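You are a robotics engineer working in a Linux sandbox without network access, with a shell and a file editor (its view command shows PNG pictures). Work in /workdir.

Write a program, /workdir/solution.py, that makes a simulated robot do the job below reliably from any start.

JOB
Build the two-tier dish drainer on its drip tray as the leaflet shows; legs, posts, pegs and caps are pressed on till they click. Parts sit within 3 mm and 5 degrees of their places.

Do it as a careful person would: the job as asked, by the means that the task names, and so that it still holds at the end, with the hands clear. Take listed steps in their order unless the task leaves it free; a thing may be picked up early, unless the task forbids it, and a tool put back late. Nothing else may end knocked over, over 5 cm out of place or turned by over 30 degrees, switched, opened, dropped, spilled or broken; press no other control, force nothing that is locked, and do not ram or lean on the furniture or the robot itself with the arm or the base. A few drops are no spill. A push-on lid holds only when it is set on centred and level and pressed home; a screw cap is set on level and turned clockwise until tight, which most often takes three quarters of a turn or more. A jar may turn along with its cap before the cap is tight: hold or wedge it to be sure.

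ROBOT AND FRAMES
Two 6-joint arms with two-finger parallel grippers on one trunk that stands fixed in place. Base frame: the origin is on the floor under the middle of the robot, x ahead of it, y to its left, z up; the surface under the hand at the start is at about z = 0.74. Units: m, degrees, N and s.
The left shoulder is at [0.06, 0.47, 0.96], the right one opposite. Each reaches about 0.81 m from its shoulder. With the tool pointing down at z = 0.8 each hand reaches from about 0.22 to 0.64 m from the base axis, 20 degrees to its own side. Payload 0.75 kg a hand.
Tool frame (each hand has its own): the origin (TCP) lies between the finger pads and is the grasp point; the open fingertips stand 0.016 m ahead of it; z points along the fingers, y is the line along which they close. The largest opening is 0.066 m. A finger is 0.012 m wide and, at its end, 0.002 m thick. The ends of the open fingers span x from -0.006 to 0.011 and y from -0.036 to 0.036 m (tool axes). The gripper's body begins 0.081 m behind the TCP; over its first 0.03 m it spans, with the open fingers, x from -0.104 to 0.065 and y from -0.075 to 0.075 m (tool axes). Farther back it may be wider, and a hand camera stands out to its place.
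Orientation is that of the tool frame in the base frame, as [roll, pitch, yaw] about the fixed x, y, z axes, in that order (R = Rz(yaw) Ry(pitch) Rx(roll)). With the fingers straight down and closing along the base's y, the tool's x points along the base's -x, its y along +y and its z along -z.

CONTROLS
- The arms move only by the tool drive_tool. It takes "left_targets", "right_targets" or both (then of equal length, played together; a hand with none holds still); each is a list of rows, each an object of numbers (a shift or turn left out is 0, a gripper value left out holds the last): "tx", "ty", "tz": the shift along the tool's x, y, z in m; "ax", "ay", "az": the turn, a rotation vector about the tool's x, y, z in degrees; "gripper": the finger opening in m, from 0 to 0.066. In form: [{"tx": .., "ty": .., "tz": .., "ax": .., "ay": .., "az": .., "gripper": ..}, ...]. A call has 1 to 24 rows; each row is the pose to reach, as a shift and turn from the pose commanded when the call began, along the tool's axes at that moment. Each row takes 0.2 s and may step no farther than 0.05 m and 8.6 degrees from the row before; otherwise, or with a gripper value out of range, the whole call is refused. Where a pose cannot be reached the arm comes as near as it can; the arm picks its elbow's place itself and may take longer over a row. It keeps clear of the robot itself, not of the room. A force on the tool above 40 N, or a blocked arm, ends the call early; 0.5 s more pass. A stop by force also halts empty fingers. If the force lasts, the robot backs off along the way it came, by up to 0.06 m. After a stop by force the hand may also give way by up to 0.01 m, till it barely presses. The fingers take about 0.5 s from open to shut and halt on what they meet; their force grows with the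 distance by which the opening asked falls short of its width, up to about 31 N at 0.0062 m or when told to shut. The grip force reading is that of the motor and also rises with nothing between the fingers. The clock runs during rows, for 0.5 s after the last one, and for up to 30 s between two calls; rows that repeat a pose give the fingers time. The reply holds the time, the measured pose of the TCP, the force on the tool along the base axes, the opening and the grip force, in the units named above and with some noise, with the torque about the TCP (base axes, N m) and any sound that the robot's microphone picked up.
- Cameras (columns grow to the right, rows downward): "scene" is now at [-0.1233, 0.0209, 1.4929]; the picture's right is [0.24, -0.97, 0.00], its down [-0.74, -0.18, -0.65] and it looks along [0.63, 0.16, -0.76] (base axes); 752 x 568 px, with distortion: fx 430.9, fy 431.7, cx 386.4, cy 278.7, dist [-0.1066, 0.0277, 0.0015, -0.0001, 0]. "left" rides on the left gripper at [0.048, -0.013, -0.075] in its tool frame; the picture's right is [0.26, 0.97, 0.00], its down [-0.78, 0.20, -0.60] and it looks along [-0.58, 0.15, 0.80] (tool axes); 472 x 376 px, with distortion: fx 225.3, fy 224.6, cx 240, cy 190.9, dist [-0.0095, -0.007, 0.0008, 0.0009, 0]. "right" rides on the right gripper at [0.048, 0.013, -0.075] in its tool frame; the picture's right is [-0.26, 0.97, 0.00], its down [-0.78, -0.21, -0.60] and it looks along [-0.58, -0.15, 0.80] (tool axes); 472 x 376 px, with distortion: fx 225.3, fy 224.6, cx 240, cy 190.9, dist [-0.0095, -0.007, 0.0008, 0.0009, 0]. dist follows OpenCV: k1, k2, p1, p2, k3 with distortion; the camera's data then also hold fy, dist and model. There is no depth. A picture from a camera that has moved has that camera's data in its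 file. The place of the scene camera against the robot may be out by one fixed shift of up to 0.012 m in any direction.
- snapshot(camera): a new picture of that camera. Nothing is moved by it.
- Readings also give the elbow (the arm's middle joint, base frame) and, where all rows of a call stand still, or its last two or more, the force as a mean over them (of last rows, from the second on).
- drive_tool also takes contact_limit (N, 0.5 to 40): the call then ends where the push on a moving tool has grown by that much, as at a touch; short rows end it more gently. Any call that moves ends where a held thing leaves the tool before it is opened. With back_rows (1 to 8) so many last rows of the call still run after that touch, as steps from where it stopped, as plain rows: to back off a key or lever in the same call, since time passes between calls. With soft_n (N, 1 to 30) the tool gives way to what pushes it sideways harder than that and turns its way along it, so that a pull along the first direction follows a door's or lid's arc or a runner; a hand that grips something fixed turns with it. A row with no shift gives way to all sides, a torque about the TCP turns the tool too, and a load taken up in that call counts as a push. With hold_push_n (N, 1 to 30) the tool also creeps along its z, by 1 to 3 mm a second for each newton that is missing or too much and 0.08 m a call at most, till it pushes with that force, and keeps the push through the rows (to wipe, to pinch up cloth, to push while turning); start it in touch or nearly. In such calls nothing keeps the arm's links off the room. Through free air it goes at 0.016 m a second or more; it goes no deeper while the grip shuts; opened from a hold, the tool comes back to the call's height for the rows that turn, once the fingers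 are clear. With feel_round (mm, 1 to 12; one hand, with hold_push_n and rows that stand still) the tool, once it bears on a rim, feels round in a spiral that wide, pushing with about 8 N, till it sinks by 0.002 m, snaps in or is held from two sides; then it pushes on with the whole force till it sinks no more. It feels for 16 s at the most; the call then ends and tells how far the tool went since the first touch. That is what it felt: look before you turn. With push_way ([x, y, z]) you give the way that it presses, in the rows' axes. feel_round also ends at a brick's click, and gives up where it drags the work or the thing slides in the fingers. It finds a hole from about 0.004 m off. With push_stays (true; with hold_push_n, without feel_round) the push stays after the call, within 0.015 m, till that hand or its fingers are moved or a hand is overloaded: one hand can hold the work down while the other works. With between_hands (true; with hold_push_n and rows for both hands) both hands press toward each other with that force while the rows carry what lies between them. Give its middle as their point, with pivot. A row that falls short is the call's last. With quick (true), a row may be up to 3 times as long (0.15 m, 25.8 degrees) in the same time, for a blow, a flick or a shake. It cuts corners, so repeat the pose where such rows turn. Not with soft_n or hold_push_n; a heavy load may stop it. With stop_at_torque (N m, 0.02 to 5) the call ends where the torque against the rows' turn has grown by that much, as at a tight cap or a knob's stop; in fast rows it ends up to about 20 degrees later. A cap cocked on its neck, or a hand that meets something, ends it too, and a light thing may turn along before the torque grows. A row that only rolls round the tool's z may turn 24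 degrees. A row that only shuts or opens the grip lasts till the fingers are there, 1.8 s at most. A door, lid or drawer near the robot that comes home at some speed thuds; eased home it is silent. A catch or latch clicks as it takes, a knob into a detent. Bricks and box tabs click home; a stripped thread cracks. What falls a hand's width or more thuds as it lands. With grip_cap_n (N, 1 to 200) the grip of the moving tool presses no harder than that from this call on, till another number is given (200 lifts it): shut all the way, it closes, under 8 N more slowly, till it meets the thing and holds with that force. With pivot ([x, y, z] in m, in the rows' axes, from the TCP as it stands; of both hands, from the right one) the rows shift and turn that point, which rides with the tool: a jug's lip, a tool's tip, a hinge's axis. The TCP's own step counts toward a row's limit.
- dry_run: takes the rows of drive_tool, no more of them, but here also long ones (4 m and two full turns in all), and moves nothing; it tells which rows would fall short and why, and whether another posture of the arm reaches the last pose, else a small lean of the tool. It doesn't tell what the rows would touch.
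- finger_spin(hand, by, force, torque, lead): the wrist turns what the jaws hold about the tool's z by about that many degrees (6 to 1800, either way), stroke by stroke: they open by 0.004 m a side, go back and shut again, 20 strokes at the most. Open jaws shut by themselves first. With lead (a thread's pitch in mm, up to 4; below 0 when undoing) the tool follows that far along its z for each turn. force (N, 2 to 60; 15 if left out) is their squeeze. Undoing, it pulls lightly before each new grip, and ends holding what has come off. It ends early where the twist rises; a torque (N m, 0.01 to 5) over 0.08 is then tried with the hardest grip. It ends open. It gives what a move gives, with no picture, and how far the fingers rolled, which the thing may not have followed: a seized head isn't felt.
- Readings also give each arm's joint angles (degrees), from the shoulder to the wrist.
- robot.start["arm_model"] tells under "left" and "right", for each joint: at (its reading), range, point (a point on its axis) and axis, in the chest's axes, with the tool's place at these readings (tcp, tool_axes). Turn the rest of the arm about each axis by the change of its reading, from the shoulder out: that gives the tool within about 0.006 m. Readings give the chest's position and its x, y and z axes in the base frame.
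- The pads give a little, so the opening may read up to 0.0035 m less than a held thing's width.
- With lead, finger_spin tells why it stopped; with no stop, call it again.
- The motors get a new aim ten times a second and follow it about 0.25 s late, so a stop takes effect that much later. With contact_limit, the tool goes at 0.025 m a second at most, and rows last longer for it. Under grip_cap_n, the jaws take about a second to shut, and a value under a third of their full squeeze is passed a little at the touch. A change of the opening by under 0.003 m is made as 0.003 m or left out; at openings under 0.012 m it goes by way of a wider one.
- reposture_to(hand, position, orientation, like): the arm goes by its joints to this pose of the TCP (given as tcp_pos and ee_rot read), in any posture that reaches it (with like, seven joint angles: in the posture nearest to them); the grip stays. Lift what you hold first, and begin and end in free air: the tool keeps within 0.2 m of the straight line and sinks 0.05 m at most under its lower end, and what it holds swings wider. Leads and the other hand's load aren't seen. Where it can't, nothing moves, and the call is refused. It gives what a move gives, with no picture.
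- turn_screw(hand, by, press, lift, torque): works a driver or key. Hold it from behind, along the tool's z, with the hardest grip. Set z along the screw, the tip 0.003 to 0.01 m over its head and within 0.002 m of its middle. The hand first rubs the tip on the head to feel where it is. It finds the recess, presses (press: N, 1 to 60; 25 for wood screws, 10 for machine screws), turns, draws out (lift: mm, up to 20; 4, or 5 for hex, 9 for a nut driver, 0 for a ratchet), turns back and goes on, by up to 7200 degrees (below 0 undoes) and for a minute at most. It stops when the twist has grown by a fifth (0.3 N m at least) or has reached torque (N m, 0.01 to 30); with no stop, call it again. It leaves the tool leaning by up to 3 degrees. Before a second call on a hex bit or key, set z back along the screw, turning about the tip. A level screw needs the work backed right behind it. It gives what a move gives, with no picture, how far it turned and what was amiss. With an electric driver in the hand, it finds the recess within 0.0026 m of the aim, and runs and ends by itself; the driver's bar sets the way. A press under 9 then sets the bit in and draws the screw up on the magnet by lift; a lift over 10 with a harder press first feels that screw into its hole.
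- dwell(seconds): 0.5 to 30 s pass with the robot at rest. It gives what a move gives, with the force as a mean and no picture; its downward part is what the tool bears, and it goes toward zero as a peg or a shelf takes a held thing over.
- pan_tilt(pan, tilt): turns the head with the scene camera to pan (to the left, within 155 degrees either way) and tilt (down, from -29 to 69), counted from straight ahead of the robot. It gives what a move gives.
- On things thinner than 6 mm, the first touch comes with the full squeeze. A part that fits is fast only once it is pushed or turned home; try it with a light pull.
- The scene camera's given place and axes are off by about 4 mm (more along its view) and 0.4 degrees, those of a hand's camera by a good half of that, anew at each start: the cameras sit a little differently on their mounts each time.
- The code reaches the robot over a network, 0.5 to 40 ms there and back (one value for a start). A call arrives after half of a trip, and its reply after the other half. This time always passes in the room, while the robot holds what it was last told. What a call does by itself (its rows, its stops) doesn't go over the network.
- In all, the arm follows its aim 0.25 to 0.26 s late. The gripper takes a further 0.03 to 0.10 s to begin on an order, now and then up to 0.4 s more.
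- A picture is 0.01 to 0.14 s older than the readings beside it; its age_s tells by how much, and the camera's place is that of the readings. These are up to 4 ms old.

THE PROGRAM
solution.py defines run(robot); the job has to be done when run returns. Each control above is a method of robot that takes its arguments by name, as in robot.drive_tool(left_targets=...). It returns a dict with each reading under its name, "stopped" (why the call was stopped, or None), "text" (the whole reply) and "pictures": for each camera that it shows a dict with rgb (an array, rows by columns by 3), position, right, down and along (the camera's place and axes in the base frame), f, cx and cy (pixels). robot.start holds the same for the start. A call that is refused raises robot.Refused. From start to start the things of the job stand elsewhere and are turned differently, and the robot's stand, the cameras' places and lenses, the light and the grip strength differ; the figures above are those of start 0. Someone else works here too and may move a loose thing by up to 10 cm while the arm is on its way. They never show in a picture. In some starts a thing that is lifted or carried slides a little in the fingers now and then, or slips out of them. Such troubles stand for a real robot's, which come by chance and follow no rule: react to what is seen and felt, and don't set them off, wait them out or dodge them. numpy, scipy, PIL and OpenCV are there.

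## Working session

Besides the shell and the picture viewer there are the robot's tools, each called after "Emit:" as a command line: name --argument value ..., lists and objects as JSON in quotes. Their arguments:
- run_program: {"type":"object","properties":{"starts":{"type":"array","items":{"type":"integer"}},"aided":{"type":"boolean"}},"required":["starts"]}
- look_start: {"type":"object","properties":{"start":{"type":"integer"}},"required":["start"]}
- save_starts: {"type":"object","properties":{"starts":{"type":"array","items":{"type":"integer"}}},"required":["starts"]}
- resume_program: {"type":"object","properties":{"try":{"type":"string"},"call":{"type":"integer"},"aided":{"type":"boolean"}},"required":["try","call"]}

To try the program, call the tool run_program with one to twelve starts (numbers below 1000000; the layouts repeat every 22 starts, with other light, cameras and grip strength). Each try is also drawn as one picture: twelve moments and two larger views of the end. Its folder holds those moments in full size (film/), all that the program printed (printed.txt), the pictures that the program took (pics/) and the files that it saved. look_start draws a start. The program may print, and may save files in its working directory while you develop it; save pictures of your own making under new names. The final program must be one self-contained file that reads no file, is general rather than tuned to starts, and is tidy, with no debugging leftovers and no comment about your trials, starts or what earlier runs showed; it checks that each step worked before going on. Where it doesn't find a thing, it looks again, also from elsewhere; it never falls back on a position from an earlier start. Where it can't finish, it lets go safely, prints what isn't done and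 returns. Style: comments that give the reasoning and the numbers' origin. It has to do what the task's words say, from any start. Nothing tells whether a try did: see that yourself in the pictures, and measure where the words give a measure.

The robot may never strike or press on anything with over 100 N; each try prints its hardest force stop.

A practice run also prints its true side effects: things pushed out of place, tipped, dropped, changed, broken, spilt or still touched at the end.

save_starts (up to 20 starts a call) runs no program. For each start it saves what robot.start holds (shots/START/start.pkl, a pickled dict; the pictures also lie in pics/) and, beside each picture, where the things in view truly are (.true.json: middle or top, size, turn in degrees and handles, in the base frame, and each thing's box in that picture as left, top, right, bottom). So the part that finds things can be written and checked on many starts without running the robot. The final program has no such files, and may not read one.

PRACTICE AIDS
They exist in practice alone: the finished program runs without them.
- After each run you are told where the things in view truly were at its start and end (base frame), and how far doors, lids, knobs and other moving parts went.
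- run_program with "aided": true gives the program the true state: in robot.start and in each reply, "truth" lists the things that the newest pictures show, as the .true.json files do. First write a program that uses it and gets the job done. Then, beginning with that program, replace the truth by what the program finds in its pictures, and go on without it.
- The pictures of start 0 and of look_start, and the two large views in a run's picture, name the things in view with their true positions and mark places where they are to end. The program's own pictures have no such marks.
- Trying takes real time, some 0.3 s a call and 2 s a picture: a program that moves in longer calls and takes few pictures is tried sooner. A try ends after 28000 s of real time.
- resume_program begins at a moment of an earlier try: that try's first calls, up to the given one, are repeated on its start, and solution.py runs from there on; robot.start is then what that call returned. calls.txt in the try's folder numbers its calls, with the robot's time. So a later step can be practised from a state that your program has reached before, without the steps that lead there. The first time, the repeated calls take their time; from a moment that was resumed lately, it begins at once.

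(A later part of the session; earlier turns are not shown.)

```bash
cd /workdir; cat src/k_hands.py
```

```text
# ---------------------------------------------------------------- handling

ENTERED = ENTRY - 5 * MM   # a part this low is past the chamfers
TIPPED = 8 * DEG           # no part that is on its spigot leans so much


class Hands(Eyes):
    """Takes parts, puts them down and fits them."""

    def best_tool(self, arm, world, tools, width, pressing=False):
        costs = np.minimum(*(rate(arm, world, tools, width, pressing, give) + 8 * give for give in (0, 1)))
        costs += np.nan_to_num(np.abs(arm.joints(tools) - arm.q).max(1)) / 400
        if not np.isfinite(costs.min()):
            raise Trouble(f"the {arm.name} hand has no room")
        return tools[np.argmin(costs)]

    def has_room(self, arm, tool, pressing):
        """Whether the hand still fits at this pose. Each degree that a load swivels moves its body by 2 mm."""
        return np.isfinite(rate(arm, self.world, tool[None], arm.opening + 1 * MM, pressing, give=1.7)[0])

    def clear_of(self, arm, tool, thing):
        """The tool raised until the fingertips are well above the thing."""
        return arm.raised(tool, max(apply(thing.pose, thing.shape.corners)[:, 2].max() + 0.03 - tool[2, 3], HOVER))

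    def close_on(self, arm, thing, grasp, width):
        """Looks at a thing from above, and closes the fingers at the best of these poses in its frame."""
        for look in range(4):
            tool = self.best_tool(arm, self.world.without(thing), thing.pose @ grasp, width)
            above = self.clear_of(arm, tool, thing)
            off = to_six(inv(above) @ arm.tool)
            if look and length(off[:3]) < 8 * MM and length(off[3:]) < 6 * DEG:
                break
            self.travel(arm, arm.joints(above), min(width + CLEAR, WIDE))
            self.see_loose(arm, thing)
        arm.settle(shifted(above, -0.008 * UP), 1.4 * MM)
        self.loose.remove(thing)   # if anything goes wrong from here on, it has to be found anew
        arm.slide(tool)
        if arm.settle(tool, 1.6 * MM) > 5 * MM:
            raise Trouble(f"the {arm.name} hand does not get down to the {thing.kind}")
        arm.grip(0)
        return tool

    def take(self, arm, thing, k):
        grasps = GRASPS[thing.kind]
        width = grasps.widths[k]
        tool = self.close_on(arm, thing, grasps.poses[k], width)
        if not max(width - 6 * MM, width / 2) < arm.opening < width + 4 * MM:
            self.let_go(arm, thing, width)
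            raise Trouble(f"the fingers did not close on the {thing.kind} as they should")
        # The jaws have squared and centred the part; along them it lies as it lay.
        off = (apply(inv(arm.tool) @ tool, PAD) - PAD) * (1, 0, 1)
        arm.load, arm.source = Thing(thing.kind, shifted(inv(tool) @ thing.pose, off)), thing.pose
        arm.slide(arm.raised(arm.tool, HOVER))
        self.check_load(arm, arm.look())

    def check_load(self, arm, view):
        if not self.see_load(arm, view):
            raise Trouble(f"the {arm.load.kind} is not seen in the fingers")

    def let_go(self, arm, thing, width):
        arm.load = None
        arm.grip(min(width + CLEAR, WIDE))
        arm.slide(self.clear_of(arm, arm.tool, thing))

    def twist(self, thing, arm, tools, width):
        """Turns a lying thing where it lies; it has to be found anew afterwards."""
        self.close_on(arm, thing, tools[:1], width)
        if arm.opening < GRASPS[thing.kind].widths[0] + 4 * MM:
            arm.slide(shifted(thing.pose @ tools[1], 1 * MM * UP))
        self.let_go(arm, thing, arm.opening + CLEAR)

    def bring_over(self, arm, T, pressing=False):
        """Carries the load to above pose T; returns the tool's pose for the load at T, and a picture."""
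        for _ in range(3):
            held = arm.load.pose
            tools = T @ GRASPS[arm.load.kind].spins @ inv(held)
            tool = self.best_tool(arm, self.world, tools, arm.opening + 1 * MM, pressing)
            self.travel(arm, arm.joints(shifted(tool, HOVER * UP)))
            view = arm.look()
            self.see_load(arm, view)
            if angle(held[:3, 2], arm.load.pose[:3, 2]) < 7 and self.has_room(arm, self.aligned(arm, T, tool), pressing):
                return tool, view
        raise Trouble(f"the {arm.load.kind} keeps turning in the fingers")

    def aligned(self, arm, T, near):
        """The tool's pose, nearest to `near`, that has the load at T."""
        load = arm.load.pose
        if is_round(arm.load.kind):
            R = swing(near[:3, :3] @ load[:3, 2], T[:3, 2]) @ near[:3, :3]
            return pose(T[:3, 3] - R @ load[:3, 3], R)
        return min(T @ GRASPS[arm.load.kind].spins @ inv(load), key=lambda tool: length(to_six(inv(near) @ tool)[3:]))

    def put_down(self, arm, T):
        """Rests the load on the table."""
        tool = self.aligned(arm, T, self.bring_over(arm, T)[0])
        if over_table(tool[None], arm.opening + CLEAR)[0] < -4 * MM:
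            raise Trouble(f"the {arm.load.kind} has shifted in the fingers")
        arm.slide(shifted(tool, 5 * MM * UP))
        arm.settle(shifted(tool, 4 * MM * UP), 2 * MM)
        arm.slide(tool, pace=0.12, push=-1.5 * UP)
        self.loose.append(Thing(arm.load.kind, shifted(T, (arm.tool[:3, 3] - tool[:3, 3]) * (1, 1, 0)), lead=0.4))
        self.let_go(arm, self.loose[-1], arm.opening + 1 * MM)

    def put_away(self, arm):
        """Finds a place for the load as it is held now, one from which it is easy to take again."""
        self.see_load(arm, arm.look())
        kind, world, width = arm.load.kind, self.world, arm.opening + 1 * MM
        tools = GRASPS[kind].spins @ inv(arm.load.pose)
        places = [(cost + rate(arm, None, T @ tools, width).min(), T) for cost, T in free_places(world, kind)]
        rated = [(cost + rate(arm, world, T @ tools, width).min() + holds(self.arms, world, kind, T).min(), T)
                 for cost, T in sorted(places, key=lambda p: p[0])[:20]]
        # However oddly it hangs in the fingers, with these pointing down it can be let go just over the table.
        rated += [(1e3 + cost + rate(arm, world, (T @ inv(arm.load.pose))[None], width, give=1)[0], T)
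                  for cost, T in free_places(world, kind, turn("z", [-45, 45]) @ DOWN @ arm.load.pose[:3, :3])]
        self.put_down(arm, min(rated + [(1e4, arm.source)], key=lambda r: r[0])[1])

    # ---- fitting

    def hover(self, arm, T, near, height, within):
        """Holds the load upright at this height over pose T; returns the tool's pose for the load at T."""
        tool = self.aligned(arm, T, near)
        if over_table(tool[None], arm.opening)[0] < -6.5 * MM:   # the hand would bear on the table, not on the part
            raise Trouble(f"the {arm.load.kind} has turned too far in the fingers")
        if arm.tool[2, 3] > tool[2, 3] + height + 8 * MM:
            arm.slide(shifted(tool, height * UP))
        arm.settle(shifted(tool, height * UP), within, apply(inv(tool), T[:3, 3]))
        return tool

    def line_up(self, arm, seat):
        """Holds the load just over its spigots or ring; returns the seat's pose and the tool's for it."""
        pressed = arm.load.kind in PRESSED
        tool, first = self.bring_over(arm, self.calibration.tray @ seat, pressed)
        tray = self.calibration.tray
        for view, height, within in ((first, ENTRY + 6 * MM, 2 * MM), (None, ENTRY + 3 * MM, 0.9 * MM)):
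            view = view or arm.look()
            self.check_load(arm, view)
            if pressed and length(apply(inv(arm.load.pose), PAD)[:2]) > 6 * MM:
                raise Trouble(f"the {arm.load.kind} has slid too far in the fingers to be pressed")
            fit = self.see_drainer(arm, view)
            if fit.good:
                tray = view.pose @ fit.pose   # as this hand sees it here, which takes out the last errors
            elif fit.count > 150:
                raise Trouble("the drainer is not where it was")
            tool = self.hover(arm, tray @ seat, tool, height, within)
        return tray @ seat, tool

    def height(self, arm, T):
        """How far the load is above pose T; a tier by its highest corner, which is at most twice its middle's height."""
        off = inv(T) @ arm.tool @ arm.load.pose
        if is_round(arm.load.kind):
            return off[2, 3]
        return min(apply(off, np.c_[CORNERS * MM, np.zeros(4)])[:, 2].max(), 2 * off[2, 3])

    def lean(self, arm):
        """Where the top of a round load leans to (radians)."""
        return (arm.tool @ arm.load.pose)[:3, 2] * (1, 1, 0) * is_round(arm.load.kind)

    def push(self, arm, T, tool, force):
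        """Pushes the load toward T. Aimed only a little ahead, the hand is not pulled sideways by the part."""
        ahead = arm.tool[2, 3] - np.clip(self.height(arm, T), 0, 4 * MM)
        arm.slide(shifted(tool, (ahead - tool[2, 3]) * UP), pace=0.15, push=-force * UP)
        if not arm.clicked:
            self.see_load(arm, arm.look())

    def lower(self, arm, T, tool):
        """Lowers the load till it bears; returns how high over T it then is."""
        arm.slide(shifted(tool, (ENTRY - 4 * MM) * UP), pace=0.12)
        for force in (2, 3.5, 6, 9):
            self.push(arm, T, tool, force)
            height = 0 if arm.clicked else self.height(arm, T)
            # A long sleeve that has begun to go on may bind. What stands on top would only tip over.
            binds = arm.load.kind in ("leg", "post", "peg") and height < ENTRY - 3 * MM
            if height < ENTERED or length(self.lean(arm)) > TIPPED or force > 2 and not binds:
                break
        return height

    def feed(self, arm, T, tool):
        """Gets the load onto its spigots; returns the tool's pose for which it went on, or None.

        The chamfers catch it from about 1.7 mm off, or hold it the higher the farther it is off. So it is
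        tried round about the place where it sank deepest; inward first, since a blocked hand drifts outward.
        """
        ways = level(heading(arm.origin - T[:3, 3]) + np.array([0, 120, 240, 180, 60, 300]))
        place, deepest, turns = T, (ENTRY - 0.5 * MM, T), 0
        for tries in range(9):
            if tries:
                self.see_load(arm, arm.look())
                place = shifted(deepest[1], 2 * MM * ways[turns % 6])
                tool = self.hover(arm, place, tool, ENTRY + 4 * MM, 1.1 * MM)
            height = self.lower(arm, T, tool)
            if height < ENTERED:
                return tool
            if height < deepest[0] - 0.5 * MM:
                deepest = height, place
            elif tries:
                turns += 1
            arm.slide(shifted(tool, (ENTRY + 5 * MM) * UP), pace=0.12)
            if angle((tool @ arm.load.pose)[:3, 2], UP) * DEG > TIPPED:
                break
        return None

    def press(self, arm, T, tool):
        """Pushes harder and harder till the load clicks, and tells whether it did; tiers and cup are only set on."""
        pressed = arm.load.kind in PRESSED
        for force in (3, 3, 6, 9, 12, 16, 20, 25, 30) if pressed else (2, 3.5, 5):
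            if arm.clicked if pressed else self.height(arm, T) < 1 * MM:
                break
            lean = self.lean(arm)
            if length(lean) > TIPPED or arm.force[2] > 30:   # it is not on its spigot, or something else takes the push
                break
            # A part can turn between the pads, and stays as it leans when it clicks: the hand sets it upright.
            if pressed and length(lean) > 1.2 * DEG:
                tool = shifted(tool, -0.8 * lean * max(apply(inv(arm.load.pose), PAD)[2] - 6 * MM, 0))
            elif pressed and force == 3:
                continue
            self.push(arm, T, tool, force)
        arm.follow([arm.q], push=0 * UP)
        return arm.clicked or not pressed

    def set_home(self, arm, seat):
        """One go at getting the load home; returns the seat's pose if it did, else None."""
        kind, (T, tool) = arm.load.kind, self.line_up(arm, seat)
        arm.clicked = False
        try:
            entered = self.feed(arm, T, tool)
            if entered is not None and self.press(arm, T, entered):
                return T
        except Trouble:
            if arm.clicked:   # it is home for all that
                arm.load = None
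                self.built.append(Thing(kind, seat))
            elif arm.load is None:   # most likely it stands loose on its spigots
                self.loose.append(Thing(kind, T))
            raise
        arm.slide(arm.raised(tool, HOVER), pace=0.12)
        return None

    def fit_on(self, arm, seat):
        """Sets the load on its seat, presses it home and checks how it sits."""
        kind, T = arm.load.kind, self.set_home(arm, seat)
        T = self.set_home(arm, seat) if T is None else T
        if T is None:
            raise Trouble(f"the {kind} does not go home")
        self.built.append(Thing(kind, seat))
        self.calibration.loosen_tray(0.4 * MM, 0.1)   # the tray may have given way a little
        self.let_go(arm, Thing(kind, T), arm.opening + 1 * MM)
        self.check_seat(arm)

    def check_seat(self, arm):
        """Measures the last part against the drainer; one that is gone or sits badly counts as loose again."""
        view, part = arm.look(), self.built.pop()
        thing = Thing(part.kind, self.calibration.tray @ part.pose)
        fit = view.fit([(part.shape, np.eye(4))], inv(view.pose) @ thing.pose,
                       spread_of((1.5 * MM, 1.5 * MM, 5 * MM), 2), blockers(view, self.drainer))
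        seen = Thing(part.kind, view.pose @ fit.pose)
        if fit.share < 0.3 and fit.count > 30:
            raise Trouble(f"the {part.kind} has not stayed on its seat")
        # One sleeve on top of its spigot, or the cup on its ring, is 12 mm too high.
        if part.kind not in PRESSED and apply(inv(thing.pose) @ seen.pose, part.shape.corners * (1, 1, 0))[:, 2].max() > 5 * MM:
            self.loose.append(seen)
            raise Trouble(f"the {part.kind} does not sit right")
        self.built.append(part)
```

```bash
cd /workdir; cat src/l_job.py; cat src/a_geometry.py
```

```text
# ---------------------------------------------------------------- the job

MOVES, TROUBLES = 12, 30   # so many moves without a part being fitted, or troubles in all, end the work


class Job(Hands):
    """Goes through the leaflet's steps, and decides what is moved where."""

    def __init__(self, robot):
        super().__init__(robot)
        self.prepared = set()   # the steps for which all that they would shut in has been fetched
        self.idle = 0           # moves since a part was last fitted

    def open_seats(self, kind):
        return [seat for seat in STEPS[kind] if not any(part.pose is seat for part in self.built)]

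    def world_at(self, kind, filled=False):
        """The world as it will be when the step with this kind of part begins, or with its seats `filled`."""
        order = list(STEPS)
        earlier = order[:order.index(kind)]
        coming = [Thing(k, self.calibration.tray @ seat) for k in earlier + [kind] * filled for seat in self.open_seats(k)]
        return World([t for t in self.loose if t.kind not in earlier] + self.drainer + coming, self.clutter)

    def move(self, thing, moves, seat=None):
        """Makes the first of these moves; if it fails, grasps like that one cost more from then on."""
        arm, k, place = moves[0]
        try:
            self.take(arm, thing, k)
            if place is None:
                self.fit_on(arm, seat)
                self.idle = 0
            else:
                self.put_down(arm, place)
        except Trouble:
            arm.mishaps[thing.kind] += 0.8 * GRASPS[thing.kind].like(k)
            self.troubled.add(thing.kind)
            raise
        return True

    def turn_toward(self, transfer):
        """Turns a lying thing that no hand can take as it lies."""
        twist = transfer.twist()
        if twist is not None:
            self.twist(transfer.thing, *twist)
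            self.survey()
        return twist is not None

    def fetch_early(self, kind):
        """Frees a part that is out of reach, or a later one that the drainer would shut in; false if none."""
        for thing in self.loose:
            future, least = self.world_at(thing.kind), GRASPS[thing.kind].costs.min()
            later = Transfer(self.arms, future, thing).first.min()
            if later - least < AWKWARD:
                continue
            transfer = Transfer(self.arms, self.world, thing)
            moves = transfer.aside(future) if thing.kind != kind and transfer.first.min() < later - 0.5 else None
            if moves:
                return self.move(thing, moves)
            if not np.isfinite(transfer.first.min()) and (
                    self.turn_toward(transfer) or thing.kind != kind and later == np.inf and self.make_room(thing)):
                return True
        self.prepared.add(kind)
        return False

    def fit_next(self, kind):
        """Takes a part of this kind to a seat, or one move on the way there; false if there is no way."""
        world, tray = self.world, self.calibration.tray
        # The far seats come first: the hands would have to reach them over the near parts.
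        seats = sorted(self.open_seats(kind), key=lambda seat: -(tray @ seat)[0, 3])
        transfers = [Transfer(self.arms, world, thing) for thing in self.loose if thing.kind == kind]
        lasts = [holds(self.arms, world, kind, tray @ seat, kind in PRESSED) for seat in seats]
        costs = np.array([[min((t.first + last).min(), t.first.min() + last.min() + 2 * REGRASP, 1e3)
                           for t in transfers] for last in lasts]).reshape(len(seats), -1)
        for j, t in enumerate(transfers):   # so do the parts that the others would shut in
            later = Transfer(self.arms, self.world_at(kind, filled=True), t.thing).first.min()
            costs[:, j] += np.arange(len(seats)) * (min(later, 20) - min(t.first.min(), 20))
        pairs = list(zip(*linear_sum_assignment(costs)))
        for i, j in pairs + [pair for pair in np.ndindex(costs.shape) if pair not in pairs]:
            moves = transfers[j].way(lasts[i])
            if moves:
                return self.move(transfers[j].thing, moves, seats[i])
        return False

    def make_room(self, thing, seat=None):
        """Moves aside one of the loose things that keep the hands from this one, or from its seat; false if none do."""
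        def allows(world):
            if seat is not None:
                return np.isfinite(holds(self.arms, world, thing.kind, self.calibration.tray @ seat, thing.kind in PRESSED).min())
            transfer = Transfer(self.arms, world, thing)
            return np.isfinite(transfer.first.min()) or transfer.twist() is not None

        world, in_the_way = World(self.drainer, self.clutter), []
        if allows(self.world) or not allows(world):
            return False
        for other in self.loose:
            if allows(world.plus([other])):
                world = world.plus([other])
            else:
                in_the_way.append(other)
        for other in in_the_way:
            moves = Transfer(self.arms, self.world, other).aside(self.world, lambda t: allows(world.plus([t])))
            if moves:
                return self.move(other, moves)
        return False

    def advance(self, kind):
        """Makes one move toward the step with this kind of part."""
        self.idle += 1
        known = len(self.loose)
        self.take_stock(Search(self.scene(0)))
        if len(self.loose) < known or not any(t.kind == kind for t in self.loose):
            self.survey()
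            self.search_closely(8)
        blocked = [(t, seat) for t in self.loose if t.kind == kind for seat in [None] + self.open_seats(kind)]
        if not (kind not in self.prepared and self.fetch_early(kind) or self.fit_next(kind)
                or self.fetch_early(kind) or any(self.make_room(*pair) for pair in blocked)):
            self.loose, self.doubted = [t for t in self.loose if t.kind != kind], []   # they are to be found anew
            self.idle += 3
            raise Trouble(f"no {kind} can be brought to its seat")

    def draw_back(self, arm):
        """Lets go of what the fingers have closed on but not lifted, and rises clear of the work."""
        if arm.aim is None:
            arm.reset_aim()
        if arm.load is None and arm.reply[arm.name + "_finger_force"] > 8:
            arm.grip(min(arm.opening + 2 * CLEAR, WIDE))
        if arm.tool[2, 3] < TABLE + 0.27:   # the finished drainer is 0.24 m high
            arm.slide(arm.raised(arm.tool, HOVER))
        if arm.unsure:
            arm.reset_aim()

    def recover(self):
        """From wherever the arms are: hands empty and out of the way, and everything found."""
        for arm in self.arms:
            self.draw_back(arm)
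        self.survey()
        for arm in self.arms:
            if arm.load is not None:
                self.put_away(arm)
        if min(arm.views for arm in self.arms) < VIEWS:
            for arm in self.arms:
                self.calibrate(arm)
            self.loose = []   # with the scene camera calibrated too, everything is found better
            self.survey()
        self.search_closely(4)

    def undone(self):
        return {kind: len(self.open_seats(kind)) for kind in STEPS if self.open_seats(kind)}

    def build(self):
        self.recover()
        while self.undone() and self.idle < MOVES:
            self.advance(next(iter(self.undone())))

    def leave(self, arm):
        """Takes a hand out of the way, empty."""
        self.draw_back(arm)
        if arm.load is not None:
            self.put_away(arm)
        self.park(arm)

    def work(self):
        persist(self.build, TROUBLES)
        for arm in sorted(self.arms, key=lambda arm: arm.load is not None):
            persist(lambda: self.leave(arm), 3)


def persist(action, tries):
    """Begins an action anew after each trouble. A fit or plan that fails in its numbers is one too."""
    for _ in range(tries):
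        try:
            return action()
        except Exception as trouble:
            print(f"Looking the work over: {trouble}")


def run(robot):
    job = Job(robot)
    job.work()
    if job.undone():
        print("Not done: " + ", ".join(f"{count} x {kind}" for kind, count in job.undone().items()))
    else:
        print("The drainer is built: every part was seen on its seat, and all that are pressed on clicked.")
import itertools
from collections import defaultdict

import cv2
import numpy as np
from scipy import ndimage
from scipy.linalg import block_diag
from scipy.optimize import linear_sum_assignment
from scipy.sparse.csgraph import dijkstra
from scipy.spatial import ConvexHull, cKDTree
from scipy.spatial.transform import Rotation

MM = 0.001
DEG = np.pi / 180
UP = np.array([0.0, 0.0, 1.0])
TABLE = 0.74


# ---------------------------------------------------------------- poses (4 x 4, single or stacked)

def length(v):
    return np.linalg.norm(v, axis=-1)


def unit(v):
    return np.asarray(v, float) / np.maximum(length(v), 1e-12)[..., None]


def turn(axis, degrees):
    """Rotation matrix about "x", "y" or "z"."""
    c, s = np.cos(np.multiply(degrees, DEG)), np.sin(np.multiply(degrees, DEG))
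    i, j, k = {"x": (0, 1, 2), "y": (1, 2, 0), "z": (2, 0, 1)}[axis]
    R = np.zeros(np.shape(c) + (3, 3))
    R[..., i, i], R[..., j, j], R[..., k, k], R[..., j, k], R[..., k, j] = 1, c, c, -s, s
    return R


def pose(p=(0, 0, 0), R=np.eye(3)):
    T = np.zeros(np.broadcast_shapes(np.shape(p)[:-1], np.shape(R)[:-2]) + (4, 4))
    T[..., :3, :3], T[..., :3, 3], T[..., 3, 3] = R, p, 1
    return T


def inv(T):
    R = np.swapaxes(T[..., :3, :3], -1, -2)
    return pose(-(R @ T[..., :3, 3:])[..., 0], R)


def apply(T, points):
    moved = np.asarray(points, float) @ np.swapaxes(T[..., :3, :3], -1, -2)
    return moved + (T[..., :3, 3] if np.ndim(points) == 1 else T[..., None, :3, 3])


def shifted(T, by):
    return pose(T[..., :3, 3] + by, T[..., :3, :3])


def from_six(v):
    """Pose from a shift and a rotation vector (radians)."""
    return pose(v[:3], cv2.Rodrigues(np.array(v[3:], float))[0])


def to_six(T):
    return np.concatenate([T[..., :3, 3], Rotation.from_matrix(T[..., :3, :3]).as_rotvec()], -1)


def cross_matrix(v):
    return np.cross(np.eye(3), v)


def carry(T):
    """Turns a small motion (six numbers) in the axes of T into the same motion in the outer axes."""
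    R = T[:3, :3]
    return np.block([[R, cross_matrix(T[:3, 3]) @ R], [np.zeros((3, 3)), R]])


def spread_of(shift, degrees, T=np.eye(4)):
    """Covariance of a small motion with these deviations about the origin and in the axes of T."""
    sizes = np.r_[np.broadcast_to(shift, 3), np.broadcast_to(degrees, 3) * DEG]
    return carry(T) @ np.diag(sizes ** 2) @ carry(T).T


def heading(v):
    return np.arctan2(v[..., 1], v[..., 0]) / DEG


def level(degrees):
    """Level unit vector with this heading."""
    return turn("z", degrees)[..., 0]


def wrap(degrees, period=360):
    return (degrees + period / 2) % period - period / 2


def angle(a, b):
    return np.arccos(np.clip((unit(a) * unit(b)).sum(-1), -1, 1)) / DEG


def swing(a, b):
    """The shortest rotation that takes direction a to direction b."""
    return from_six(np.r_[0, 0, 0, unit(np.cross(a, b)) * angle(a, b) * DEG])[:3, :3]


def between(A, B, shares):
    """Poses on the straight way from A to B."""
    step = to_six(inv(A) @ B)
    return np.array([A @ from_six(s * step) for s in shares])


def grid(*axes):
    return np.array(list(itertools.product(*axes)), float)
```

```bash
cd /workdir; cat src/g_grasps.py; cat src/i_plans.py
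```

```text
# ---------------------------------------------------------------- grasps

PAD = np.array([4.7, 0, 10]) * MM   # the middle of a fingertip's pad, in the tool's frame
CLEAR = 8 * MM                      # the fingers open this much wider than what they take
HOVER = 0.035                       # grasps and seats are approached from this far above


class Grasps:
    """The ways to hold one kind of part, from rows (point, orientation, how far out on the pads, width, cost, firm).

    poses[k, v]: the tool in the part's frame. The variants v of a grasp k are the same thing
    to the part, by its symmetry, so one may be used to pick it and another to put it down.
    Only firm grasps serve to press a part on.
    """

    def __init__(self, kind, rows, spins):
        points, R, outs, widths, costs, firm = (np.array(column) for column in zip(*rows))
        poses = pose(points * MM, R) @ pose(-PAD - outs[:, None] * MM * UP)
        hands = (hand_points(min(width * MM + CLEAR, WIDE), False) for width in widths)
        clear = np.array([(SHAPES[kind].distance(apply(T, hand)) > need - 1 * MM).all()
                          for T, (hand, need) in zip(poses, hands)])
        self.spins = pose(R=turn("z", spins))
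        self.poses = self.spins @ poses[clear, None]
        self.widths, self.costs, self.points = widths[clear] * MM, costs[clear], points[clear]
        # What pressing costs more: a camera that is level with the part's foot sees its seat edge-on.
        eye = apply(poses, np.array(CAMERA_MOUNT["left"][:3]) * (MM, 0, MM))[:, 2]
        self.pressing = np.where(firm, np.interp(eye, (0.005, 0.025), (8, 0)), np.inf)[clear]

    def like(self, k):
        """Which grasps differ from this one by less than 10 mm and 10 degrees."""
        turns = to_six(inv(self.poses[k, 0]) @ self.poses[:, 0])[:, 3:]
        return (length(self.points - self.points[k]) < 10) & (length(turns) < 10 * DEG)


def leaning(yaw, lean):
    """The tool's orientation from above. A positive lean lowers the side of the hand that the camera is on."""
    return turn("z", yaw) @ turn("y", -lean) @ DOWN


def round_grasps(kind, heights, width, ends):
    """Across the axis at these heights (mm), from any side and at any lean.

    Held by the very tips, a part can be had from a little farther off and nearer the table. One that
    lies far out or in a corner may have to be taken by one of its `ends` (height, width), or end to end.
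    """
    leans = [0, 12, 24, 32, 38, 42, 45, 48, 52, 58, 66, 78, 90]
    leans += [180 - lean for lean in leans[5:-1]]

    def across(height, width, lean, out, cost):
        end_on = np.interp(abs(lean + 27), (8, 28), (1, 0))   # at this lean the camera sees the part from its end
        cost += (min(abs(lean), 90) / 60) ** 2 + 0.4 * out + end_on * height / 100
        return (0, 0, height), leaning(0, lean), out, width, cost, out == 0

    rows = [across(height, width, lean, out, 0.3 * i) for i, height in enumerate(heights)
            for lean in leans + [-lean for lean in leans[1:]] for out in ((0,) if -60 < lean < 0 else (0, 3.5))]
    rows += [across(*end, sign * (90 + side * slant), 3.5, 3)
             for end, side in zip(ends, (1, -1)) for slant in (0, 20, 35, 45, 52) for sign in (1, -1)]
    tall = SHAPES[kind].high[2] / MM
    if tall * MM + CLEAR < WIDE:
        rows += [((0, 0, tall / 2), turn("x", side) @ DOWN, 0, tall, 6, False) for side in (90, -90)]
    return Grasps(kind, rows, np.arange(0, 360, 10))


def tier_grasps(kind):
    """Pinching a wall, rib or stud, with any lean in its plane; the nearer the middle, the better.

    Beyond 40 degrees the camera gets so low that the tier's wall hides the drainer from it.
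    """
    holds = [((WALL_X, 0, 18), 90, 3.2), ((0, WALL_Y, 18), 0, 3.2)]
    if kind == "plate tier":
        holds += [((x, 0, 15), 90, 2.9) for x in (0, 22, 44, 66, 88)]
    else:
        holds += [((0, 0, 15.5), yaw, 8.8) for yaw in range(0, 180, 20)] + [((PEG_PITCH, 0, 15.5), 90, 8.8)]
    return Grasps(kind, [(point, leaning(yaw + flip, lean), 0, width,
                          length(np.array(point[:2])) / 30 + (lean / 50) ** 2 + max(lean - 40, 0) / 5, True)
                         for point, yaw, width in holds for flip in (0, 180)
                         for lean in (-36, -24, -12, 0, 12, 24, 32, 40, 46, 54)], np.array([0, 180]))


GRASPS = {row[0]: round_grasps(*row) for row in (
    ("leg", [19], 20.7, [(7, 20.7), (25, 20.7)]), ("post", [75, 50], 20.7, [(8, 20.7), (88, 20.7)]),
    ("peg", [30], 20.2, [(7, 22.5), (56, 16.5)]), ("cap", [10.5], 24.1, []), ("cup", [72, 45], 54.4, [(12, 49)]))}
GRASPS.update({kind: tier_grasps(kind) for kind in ("plate tier", "glass tier")})


def over_table(tools, openings):
    """How much more room the hand has over the table than it needs."""
    up, room = tools[:, 2, :3], []
    for corners, apart in ((np.vstack(FINGER), openings / 2), (np.vstack(BODY), 0)):
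        lowest = up[:, ::2] @ corners[:, ::2].T - np.abs(up[:, 1:2] * corners[:, 1]) - needed(corners)
        room.append(lowest.min(1) - np.abs(up[:, 1]) * apart)
    return np.minimum(*room) + tools[:, 2, 3] - TABLE


def rate(arm, world, tools, widths, pressing=False, give=0):
    """The cost of closing or opening the fingers at these tool poses; infinite where it cannot be done.

    Without a world, only the table and the arm's reach count. A plan is made without `give` and
    carried out with it, since a close look shifts things by a millimetre or two.
    """
    openings = np.broadcast_to(np.minimum(widths + CLEAR, WIDE), len(tools))
    # The table's height is well known; but a part that swivels under a push brings the hand down.
    least = (3 if pressing else 12) * (over_table(tools, openings) + give * 3 * MM)
    costs, chosen = np.full(len(tools), np.inf), np.nonzero(least > 0)[0]
    q = arm.joints(shifted(tools[chosen], np.array([0, 0.4, 1.1])[:, None, None] * HOVER * UP))
    room = arm.room(q, give).min(0)
    if pressing:   # the shoulder's aim must be able to go on beyond the seat
        room = np.minimum(room, JOINT_HIGH[1] - 3 + give - q[0, :, 1] + arm.errors[1])
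    chosen, q, room = chosen[room > 0], q[:, room > 0], room[room > 0]
    least = np.minimum(least[chosen], 0.02)
    for opening, postures in itertools.product(np.unique(openings), q if world else ()):
        left = (least > 0) & (openings[chosen] == opening)
        if left.any():
            slack = world.slack(arm, postures[left], opening, table=False) + give * 2 * MM
            least[left] = np.minimum(least[left], slack)
    costs[chosen] = np.where(least > 0, 4 / (room + 1) + 6 * MM / (np.abs(least) + 1.5 * MM), np.inf)
    return costs


def options(arm, world, kind, T, pressing=False):
    """Costs [grasp, variant] of holding a part of this kind that is at pose T."""
    grasps = GRASPS[kind]
    shape = grasps.poses.shape[:2]
    if length(T[:2, 3] - arm.origin[:2]) > 0.76 + SHAPES[kind].high.max():
        return np.full(shape, np.inf)
    costs = rate(arm, world, (T @ grasps.poses).reshape(-1, 4, 4), np.repeat(grasps.widths, shape[1]), pressing)
    return costs.reshape(shape) + (grasps.pressing[:, None] if pressing else 0)
# ---------------------------------------------------------------- planning

def seats(points, z):
    return [pose(np.array([x, y, z]) * MM) for x, y in points]


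RACK = CORNERS + (RACK_X, 0)
LOWER_Z = STUD_SEAT + LEG_RISE
UPPER_Z = LOWER_Z + TIER_RISE + POST_RISE
# The leaflet's steps 2 to 8, each with its seats in the tray's frame.
STEPS = {
    "leg": seats(RACK, STUD_SEAT), "plate tier": seats([(RACK_X, 0)], LOWER_Z), "cup": seats([(RING_X, 0)], TRAY_FLOOR),
    "post": seats(RACK, LOWER_Z + TIER_RISE), "glass tier": seats([(RACK_X, 0)], UPPER_Z),
    "peg": seats([(RACK_X + k * PEG_PITCH, 0) for k in (-1, 0, 1)], UPPER_Z + PEG_SEAT),
    "cap": seats(RACK, UPPER_Z + TIER_RISE + 0.8),
}
PRESSED = ("leg", "post", "peg", "cap")
ENTRY = 12.6 * MM   # spigots, and the cup's ring, rise this far over their seats
AWKWARD = 3.8   # a grasp that costs this much has a millimetre or a few degrees to spare
REGRASP = 6.0   # what it costs to put a part down and take it anew, against about 3 for a fair grasp


def holds(arms, world, kind, T, pressing=False):
    """The cost of each hold (an arm with a grasp) on a part at T."""
    return np.concatenate([options(arm, world, kind, T, pressing).min(1) for arm in arms])


def free_places(world, kind, ways=None):
    """[(cost, pose)] for resting a part on the open table; the more room round it, the cheaper."""
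    ways = np.concatenate(attitudes(kind, 30 if is_round(kind) else 15)) if ways is None else ways
    pitch, least = (0.05, 0.025) if is_round(kind) else (0.03, 0.01)
    spots = grid(np.arange(0.28, 0.65, pitch), np.arange(-0.6, 0.61, pitch), [0])
    places = []
    for R in ways:
        T = shifted(at_rest(kind, R), spots)
        points = apply(T, SKINS[kind][::1 if is_round(kind) else 3])
        flat = points.reshape(-1, 3)
        room = (world.distance(flat) * world.clutter.over_wood(flat)).reshape(points.shape[:2]).min(1)
        # A standing post falls over easily, a lying cap or cup rolls, and near the table's edge it may roll off.
        shaky = kind == "post" if R[2, 2] > 0.9 else kind in ("cap", "cup")
        risks = 3 * shaky + is_round(kind) * 0.06 / (spots[:, 0] - EDGE)
        places += [(0.04 / r + risk, P) for r, risk, P in zip(room, risks, T) if r > least]
    return places


class Transfer:
    """Finds the ways to bring a loose thing somewhere else, if need be by way of places on the table."""

    def __init__(self, arms, world, thing):
        self.arms, self.world, self.thing, self.grasps = arms, world.without(thing), thing, GRASPS[thing.kind]
        self.own = np.concatenate([self.grasps.costs + arm.mishaps[thing.kind] for arm in arms])
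        self.first = self.own + holds(arms, self.world, thing.kind, thing.pose)

    def hold(self, h):
        return self.arms[h // len(self.grasps.costs)], h % len(self.grasps.costs)

    def aside(self, future, helps=lambda thing: True):
        """One move to a place where the thing `helps` and is easy to take again in the `future` world, or None."""
        kind, own = self.thing.kind, np.tile(self.grasps.costs - self.grasps.costs.min(), len(self.arms))
        both = self.world.plus(t for t in future.without(self.thing).things if t not in self.world.things)
        rated = []
        for cost, T in free_places(both, kind) if np.isfinite(self.first.min()) else ():
            rough = holds(self.arms, None, kind, T)
            cost += length(T[:2, 3] - self.thing.pose[:2, 3]) + (self.first + rough).min() + (own + rough).min()
            rated.append((cost, T))
        for _, T in sorted(rated, key=lambda r: r[0])[:20]:
            costs = self.first + holds(self.arms, self.world, kind, T)
            if np.isfinite(costs.min()) and (own + holds(self.arms, both, kind, T)).min() < AWKWARD - 0.5:
                if helps(Thing(kind, T)):
                    return [(*self.hold(np.argmin(costs)), T)]
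        return None

    def twist(self):
        """(arm, two tool poses in the thing's frame, width) that turn a lying thing toward a hand, or None.

        Far out the hand has to lean outward, and cannot take what lies across its way. Wide jaws
        that close askew turn the thing some way, and the hand then turns it on by some more.
        """
        thing, best, narrow = self.thing, (np.inf, None), self.grasps.widths[0]
        if abs(thing.pose[2, 2]) > 0.5:
            return None
        # The usual grasps across the axis, and the same moved along it.
        moved = [(shifted(T, along * UP), point * MM + along * UP, abs(along) / 0.02) for along in np.arange(-2, 3) * 8 * MM
                 for poses, point, width in zip(self.grasps.poses, self.grasps.points, self.grasps.widths)
                 if width == narrow and 0.01 < point[2] * MM + along < thing.shape.high[2] - 0.01 for T in poses]
        grasps, pivots, odd = map(np.array, zip(*moved))
        grasps, pivots = thing.pose @ grasps, apply(thing.pose, pivots)

        def turned(rows, by):
            return pose(pivots[rows], turn("z", by)) @ shifted(grasps[rows], -pivots[rows])

        for arm, side, skew in itertools.product(self.arms, (1, -1), (10, 20, 30, 40, 50, 55, 60)):
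            width = min((narrow + 0.03 * np.sin(skew * DEG)) / np.cos(skew * DEG), WIDE)
            rows = np.arange(len(grasps))
            own = rate(arm, self.world.plus([thing]), turned(rows, side * skew), width) + odd
            for narrower in np.arange(narrow, width, 0.012):   # the jaws must not take in a wall too
                rows = rows[np.isfinite(own[rows])]
                own[rows] += 0.01 * rate(arm, self.world, turned(rows, side * skew), narrower)
            for more in (25, 12, 0) if len(rows) else ():
                costs = own[rows] + rate(arm, self.world, turned(rows, side * (skew + more)), narrow + 2 * CLEAR)
                row = rows[np.argmin(costs)]
                tools = inv(thing.pose) @ np.array([turned(row, side * by) for by in (skew, skew + more)])
                after = thing.pose @ tools[1] @ inv(grasps[row]) @ thing.pose
                if self.world.distance(apply(after, SKINS[thing.kind])).min() < 0:
                    continue
                # Best if it can then be taken; else the more it points to the arm, the better.
                askew = abs(wrap(heading(after[:3, 2]) - heading(thing.middle - arm.origin), 180))
                cost = min(holds(self.arms, self.world, thing.kind, after).min(), 12 + askew / 10)
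                cost += costs.min() + (skew - more) / 15
                if cost < best[0]:
                    best = cost, (arm, tools, width)
        return best[1]

    def way(self, last):
        """[(arm, grasp, place)] to end in a hold with the costs `last`, or None; place None is the goal."""
        kind, count = self.thing.kind, len(self.first)
        if not np.isfinite(self.first.min() + last.min()):
            return None
        if (self.first + last).min() < self.first.min() + last.min() + REGRASP:
            return [(*self.hold(np.argmin(self.first + last)), None)]
        places = free_places(self.world, kind)
        rough = np.array([holds(self.arms, None, kind, T) for _, T in places]).reshape(-1, count)
        near = np.array([cost + length(T[:2, 3] - self.thing.pose[:2, 3]) for cost, T in places])
        # Nodes: start, goal, the holds as first taken, the holds as taken again, the places.
        first, again, rest = np.s_[2:2 + count], np.s_[2 + count:2 + 2 * count], np.s_[2 + 2 * count:]
        costs = np.full((2 + 2 * count + len(places),) * 2, np.inf)
        costs[0, first], costs[first, 1], costs[again, 1] = self.first, last, last
        costs[first, rest] = costs[again, rest] = rough.T + near + REGRASP
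        costs[rest, again] = rough + self.own

        def check(i, j):
            if min(i, j) < 2:
                return costs[i, j]
            h, n = (min(i, j) - 2) % count, max(i, j) - 2 - 2 * count
            arm, k = self.hold(h)
            tools = places[n][1] @ self.grasps.poses[k]
            return costs[i, j] - rough[n, h] + rate(arm, self.world, tools, self.grasps.widths[k]).min()

        nodes = cheapest(costs, check) or []
        return [(*self.hold((h - 2) % count), None if n == 1 else places[n - 2 - 2 * count][1])
                for h, n in zip(nodes[1::2], nodes[2::2])]
```

Emit:
run_program --starts '[205,209,239,400]' --aided true

```text
start 205: the program ran to its end; ended at 1532 s after 810 calls; force stops 0; side effects: none; picture: runs/032_start205/film.png
truly, at the start (base frame, m): drip tray middle [0.49, -0.13, 0.751], turned -90.0 degrees; cutlery cup middle [0.62, -0.477, 0.783], turned 87.0 degrees; plate tier middle [0.344, 0.243, 0.761], turned 126.0 degrees; glass tier middle [0.391, -0.55, 0.761], turned -131.0 degrees; short leg middle [0.641, -0.136, 0.75], turned -171.0 degrees; long post middle [0.639, 0.194, 0.801], turned -89.0 degrees; corner cap middle [0.363, -0.287, 0.751], turned 13.0 degrees; short leg middle [0.368, 0.059, 0.75], turned 108.0 degrees; long post middle [0.64, 0.136, 0.801], turned -89.0 degrees; corner cap middle [0.319, -0.337, 0.751], turned -39.0 degrees; short leg middle [0.276, -0.105, 0.75], turned 84.0 degrees; long post middle [0.641, 0.078, 0.801], turned -89.0 degrees; corner cap middle [0.348, -0.117, 0.751], turned 91.0 degrees; short leg middle [0.344, -0.045, 0.75], turned 26.0 degrees; long post middle [0.641, 0.02, 0.801], turned -89.0 degrees; corner cap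 middle [0.315, -0.289, 0.751], turned -63.0 degrees
truly, at the end (base frame, m): drip tray middle [0.487, -0.131, 0.751], turned -90.0 degrees; cutlery cup middle [0.485, -0.256, 0.789], turned 139.0 degrees; plate tier middle [0.487, -0.096, 0.801], turned -90.0 degrees; glass tier middle [0.495, -0.43, 0.774], turned -44.0 degrees; short leg middle [0.423, 0.015, 0.771], turned -149.0 degrees; long post middle [0.423, 0.014, 0.864], turned -130.0 degrees; corner cap middle [0.363, -0.287, 0.751], turned 13.0 degrees; short leg middle [0.553, 0.014, 0.771], turned -108.0 degrees; long post middle [0.422, -0.206, 0.864], turned -140.0 degrees; corner cap middle [0.319, -0.337, 0.751], turned -39.0 degrees; short leg middle [0.551, -0.206, 0.771], turned 162.0 degrees; long post middle [0.553, 0.014, 0.864], turned -104.0 degrees; corner cap middle [0.348, -0.117, 0.751], turned 91.0 degrees; short leg middle [0.421, -0.205, 0.771], turned 63.0 degrees; long post middle [0.552, -0.206, 0.864], turned 24.0 degrees; corner cap middle [0.315, -0.289, 0.751], turned -63.0 degrees
372 Looking the work over: the left hand has no room
911 Looking the work over: the glass tier slipped out of the right hand
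971 Looking the work over: the glass tier is not where it was
1007 Looking the work over: the glass tier is not where it was
1052 Looking the work over: the glass tier is not where it was
1193 Looking the work over: no glass tier can be brought to its seat
1240 Looking the work over: the glass tier is not where it was
1282 Looking the work over: the glass tier is not where it was
1333 Looking the work over: the glass tier is not where it was
1475 Looking the work over: the glass tier is not where it was
1532 built 10 of 18, cpu 226

start 209: the program ran to its end; ended at 1312 s after 716 calls; force stops 0; side effects: none; picture: runs/032_start209/film.png
truly, at the start (base frame, m): drip tray middle [0.492, -0.12, 0.751], turned -89.0 degrees; cutlery cup middle [0.695, -0.474, 0.783], turned -45.0 degrees; plate tier middle [0.432, 0.188, 0.761], turned -90.0 degrees; glass tier middle [0.386, -0.527, 0.761], turned -103.0 degrees; short leg middle [0.634, -0.151, 0.75], turned 47.0 degrees; long post middle [0.58, 0.289, 0.801], turned -94.0 degrees; corner cap middle [0.359, -0.35, 0.751], turned -125.0 degrees; short leg middle [0.647, 0.059, 0.75], turned 38.0 degrees; long post middle [0.576, 0.231, 0.801], turned -94.0 degrees; corner cap middle [0.359, -0.143, 0.751], turned -93.0 degrees; short leg middle [0.315, 0.14, 0.75], turned 17.0 degrees; long post middle [0.572, 0.173, 0.801], turned -94.0 degrees; corner cap middle [0.357, -0.092, 0.751], turned 17.0 degrees; short leg middle [0.279, 0.031, 0.75], turned 6.0 degrees; long post middle [0.568, 0.115, 0.801], turned -94.0 degrees; corner cap middle [0.288, -0.318, 0.751], turned -30.0 degrees
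truly, at the end (base frame, m): drip tray middle [0.491, -0.119, 0.751], turned -89.0 degrees; cutlery cup middle [0.494, -0.244, 0.789], turned 30.0 degrees; plate tier middle [0.49, -0.084, 0.801], turned -89.0 degrees; glass tier middle [0.49, -0.083, 0.926], turned 91.0 degrees; short leg middle [0.557, -0.193, 0.771], turned 163.0 degrees; long post middle [0.423, 0.025, 0.864], turned -105.0 degrees; corner cap middle [0.426, -0.194, 0.946], turned -80.0 degrees; long post middle [0.557, -0.192, 0.864], turned 7.0 degrees; corner cap middle [0.423, 0.026, 0.946], turned -42.0 degrees; short leg middle [0.423, 0.024, 0.771], turned -176.0 degrees; long post middle [0.553, 0.028, 0.864], turned -126.0 degrees; corner cap middle [0.553, 0.028, 0.946], turned 14.0 degrees; short leg middle [0.427, -0.196, 0.771], turned 172.0 degrees; long post middle [0.427, -0.195, 0.864], turned -154.0 degrees; corner cap middle [0.556, -0.192, 0.946], turned -118.0 degrees; drying peg middle [0.491, -0.149, 0.945], turned -79.0 degrees
1312 built 18 of 18, cpu 160

start 239: the program ran to its end; ended at 1166 s after 656 calls; force stops 0; side effects: none; picture: runs/032_start239/film.png
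truly, at the start (base frame, m): drip tray middle [0.473, -0.116, 0.751], turned -91.0 degrees; cutlery cup middle [0.745, -0.571, 0.783], turned 55.0 degrees; plate tier middle [0.44, 0.192, 0.761], turned -90.0 degrees; glass tier middle [0.396, -0.472, 0.761], turned 145.0 degrees; short leg middle [0.276, -0.004, 0.75], turned 57.0 degrees; long post middle [0.633, 0.262, 0.801], turned -84.0 degrees; corner cap middle [0.662, -0.258, 0.751], turned 174.0 degrees; short leg middle [0.33, -0.262, 0.75], turned 80.0 degrees; long post middle [0.639, 0.204, 0.801], turned -84.0 degrees; corner cap middle [0.323, -0.171, 0.751], turned -90.0 degrees; short leg middle [0.313, 0.137, 0.75], turned 44.0 degrees; long post middle [0.645, 0.147, 0.801], turned -84.0 degrees; corner cap middle [0.304, -0.1, 0.751], turned -18.0 degrees; short leg middle [0.331, 0.022, 0.75], turned 117.0 degrees; long post middle [0.651, 0.089, 0.801], turned -84.0 degrees; corner cap middle [0.612, -0.247, 0.751], turned -65.0 degrees
truly, at the end (base frame, m): drip tray middle [0.47, -0.116, 0.751], turned -91.0 degrees; cutlery cup middle [0.467, -0.241, 0.789], turned 159.0 degrees; plate tier middle [0.47, -0.081, 0.801], turned -91.0 degrees; glass tier middle [0.47, -0.081, 0.926], turned 89.0 degrees; short leg middle [0.408, 0.03, 0.771], turned 68.0 degrees; long post middle [0.533, -0.193, 0.864], turned -23.0 degrees; corner cap middle [0.537, 0.027, 0.946], turned -143.0 degrees; short leg middle [0.533, -0.193, 0.771], turned 161.0 degrees; long post middle [0.407, 0.03, 0.864], turned -127.0 degrees; corner cap middle [0.407, 0.03, 0.946], turned -3.0 degrees; long post middle [0.403, -0.19, 0.864], turned -80.0 degrees; corner cap middle [0.403, -0.19, 0.946], turned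 -18.0 degrees; short leg middle [0.403, -0.19, 0.771], turned 158.0 degrees; long post middle [0.537, 0.027, 0.864], turned -91.0 degrees; corner cap middle [0.532, -0.193, 0.946], turned -72.0 degrees; drying peg middle [0.47, -0.081, 0.945], turned -72.0 degrees
1166 built 18 of 18, cpu 122

start 400: the program ran to its end; ended at 1123 s after 626 calls; force stops 0; side effects: none; picture: runs/032_start400/film.png
truly, at the start (base frame, m): drip tray middle [0.491, 0.034, 0.751], turned -91.0 degrees; cutlery cup middle [0.52, -0.505, 0.783], turned -85.0 degrees; plate tier middle [0.349, 0.346, 0.761], turned -89.0 degrees; glass tier middle [0.44, -0.302, 0.761], turned -90.0 degrees; short leg middle [0.332, 0.162, 0.75], turned 52.0 degrees; long post middle [0.495, 0.429, 0.801], turned -59.0 degrees; corner cap middle [0.637, -0.041, 0.751], turned 50.0 degrees; short leg middle [0.264, 0.112, 0.75], turned -101.0 degrees; long post middle [0.525, 0.379, 0.801], turned -59.0 degrees; corner cap middle [0.309, 0.036, 0.751], turned -60.0 degrees; short leg middle [0.354, -0.149, 0.75], turned 174.0 degrees; long post middle [0.555, 0.329, 0.801], turned -59.0 degrees; corner cap middle [0.369, -0.029, 0.751], turned -168.0 degrees; short leg middle [0.295, -0.075, 0.75], turned 16.0 degrees; long post middle [0.585, 0.279, 0.801], turned -59.0 degrees; corner cap middle [0.33, -0.194, 0.751], turned -148.0 degrees
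truly, at the end (base frame, m): drip tray middle [0.489, 0.035, 0.751], turned -91.0 degrees; cutlery cup middle [0.487, -0.09, 0.789], turned 3.0 degrees; plate tier middle [0.489, 0.071, 0.801], turned 89.0 degrees; glass tier middle [0.489, 0.071, 0.926], turned -91.0 degrees; short leg middle [0.426, 0.181, 0.771], turned 52.0 degrees; long post middle [0.553, -0.04, 0.864], turned -37.0 degrees; corner cap middle [0.552, -0.04, 0.946], turned -11.0 degrees; short leg middle [0.423, -0.039, 0.771], turned 167.0 degrees; long post middle [0.556, 0.18, 0.864], turned -55.0 degrees; corner cap middle [0.426, 0.182, 0.946], turned -29.0 degrees; long post middle [0.423, -0.038, 0.864], turned -73.0 degrees; corner cap middle [0.556, 0.18, 0.946], turned -149.0 degrees; short leg middle [0.556, 0.179, 0.771], turned -130.0 degrees; long post middle [0.426, 0.182, 0.864], turned -90.0 degrees; corner cap middle [0.422, -0.038, 0.946], turned -89.0 degrees; drying peg middle [0.489, 0.072, 0.945], turned -86.0 degrees
1123 built 18 of 18, cpu 155
```

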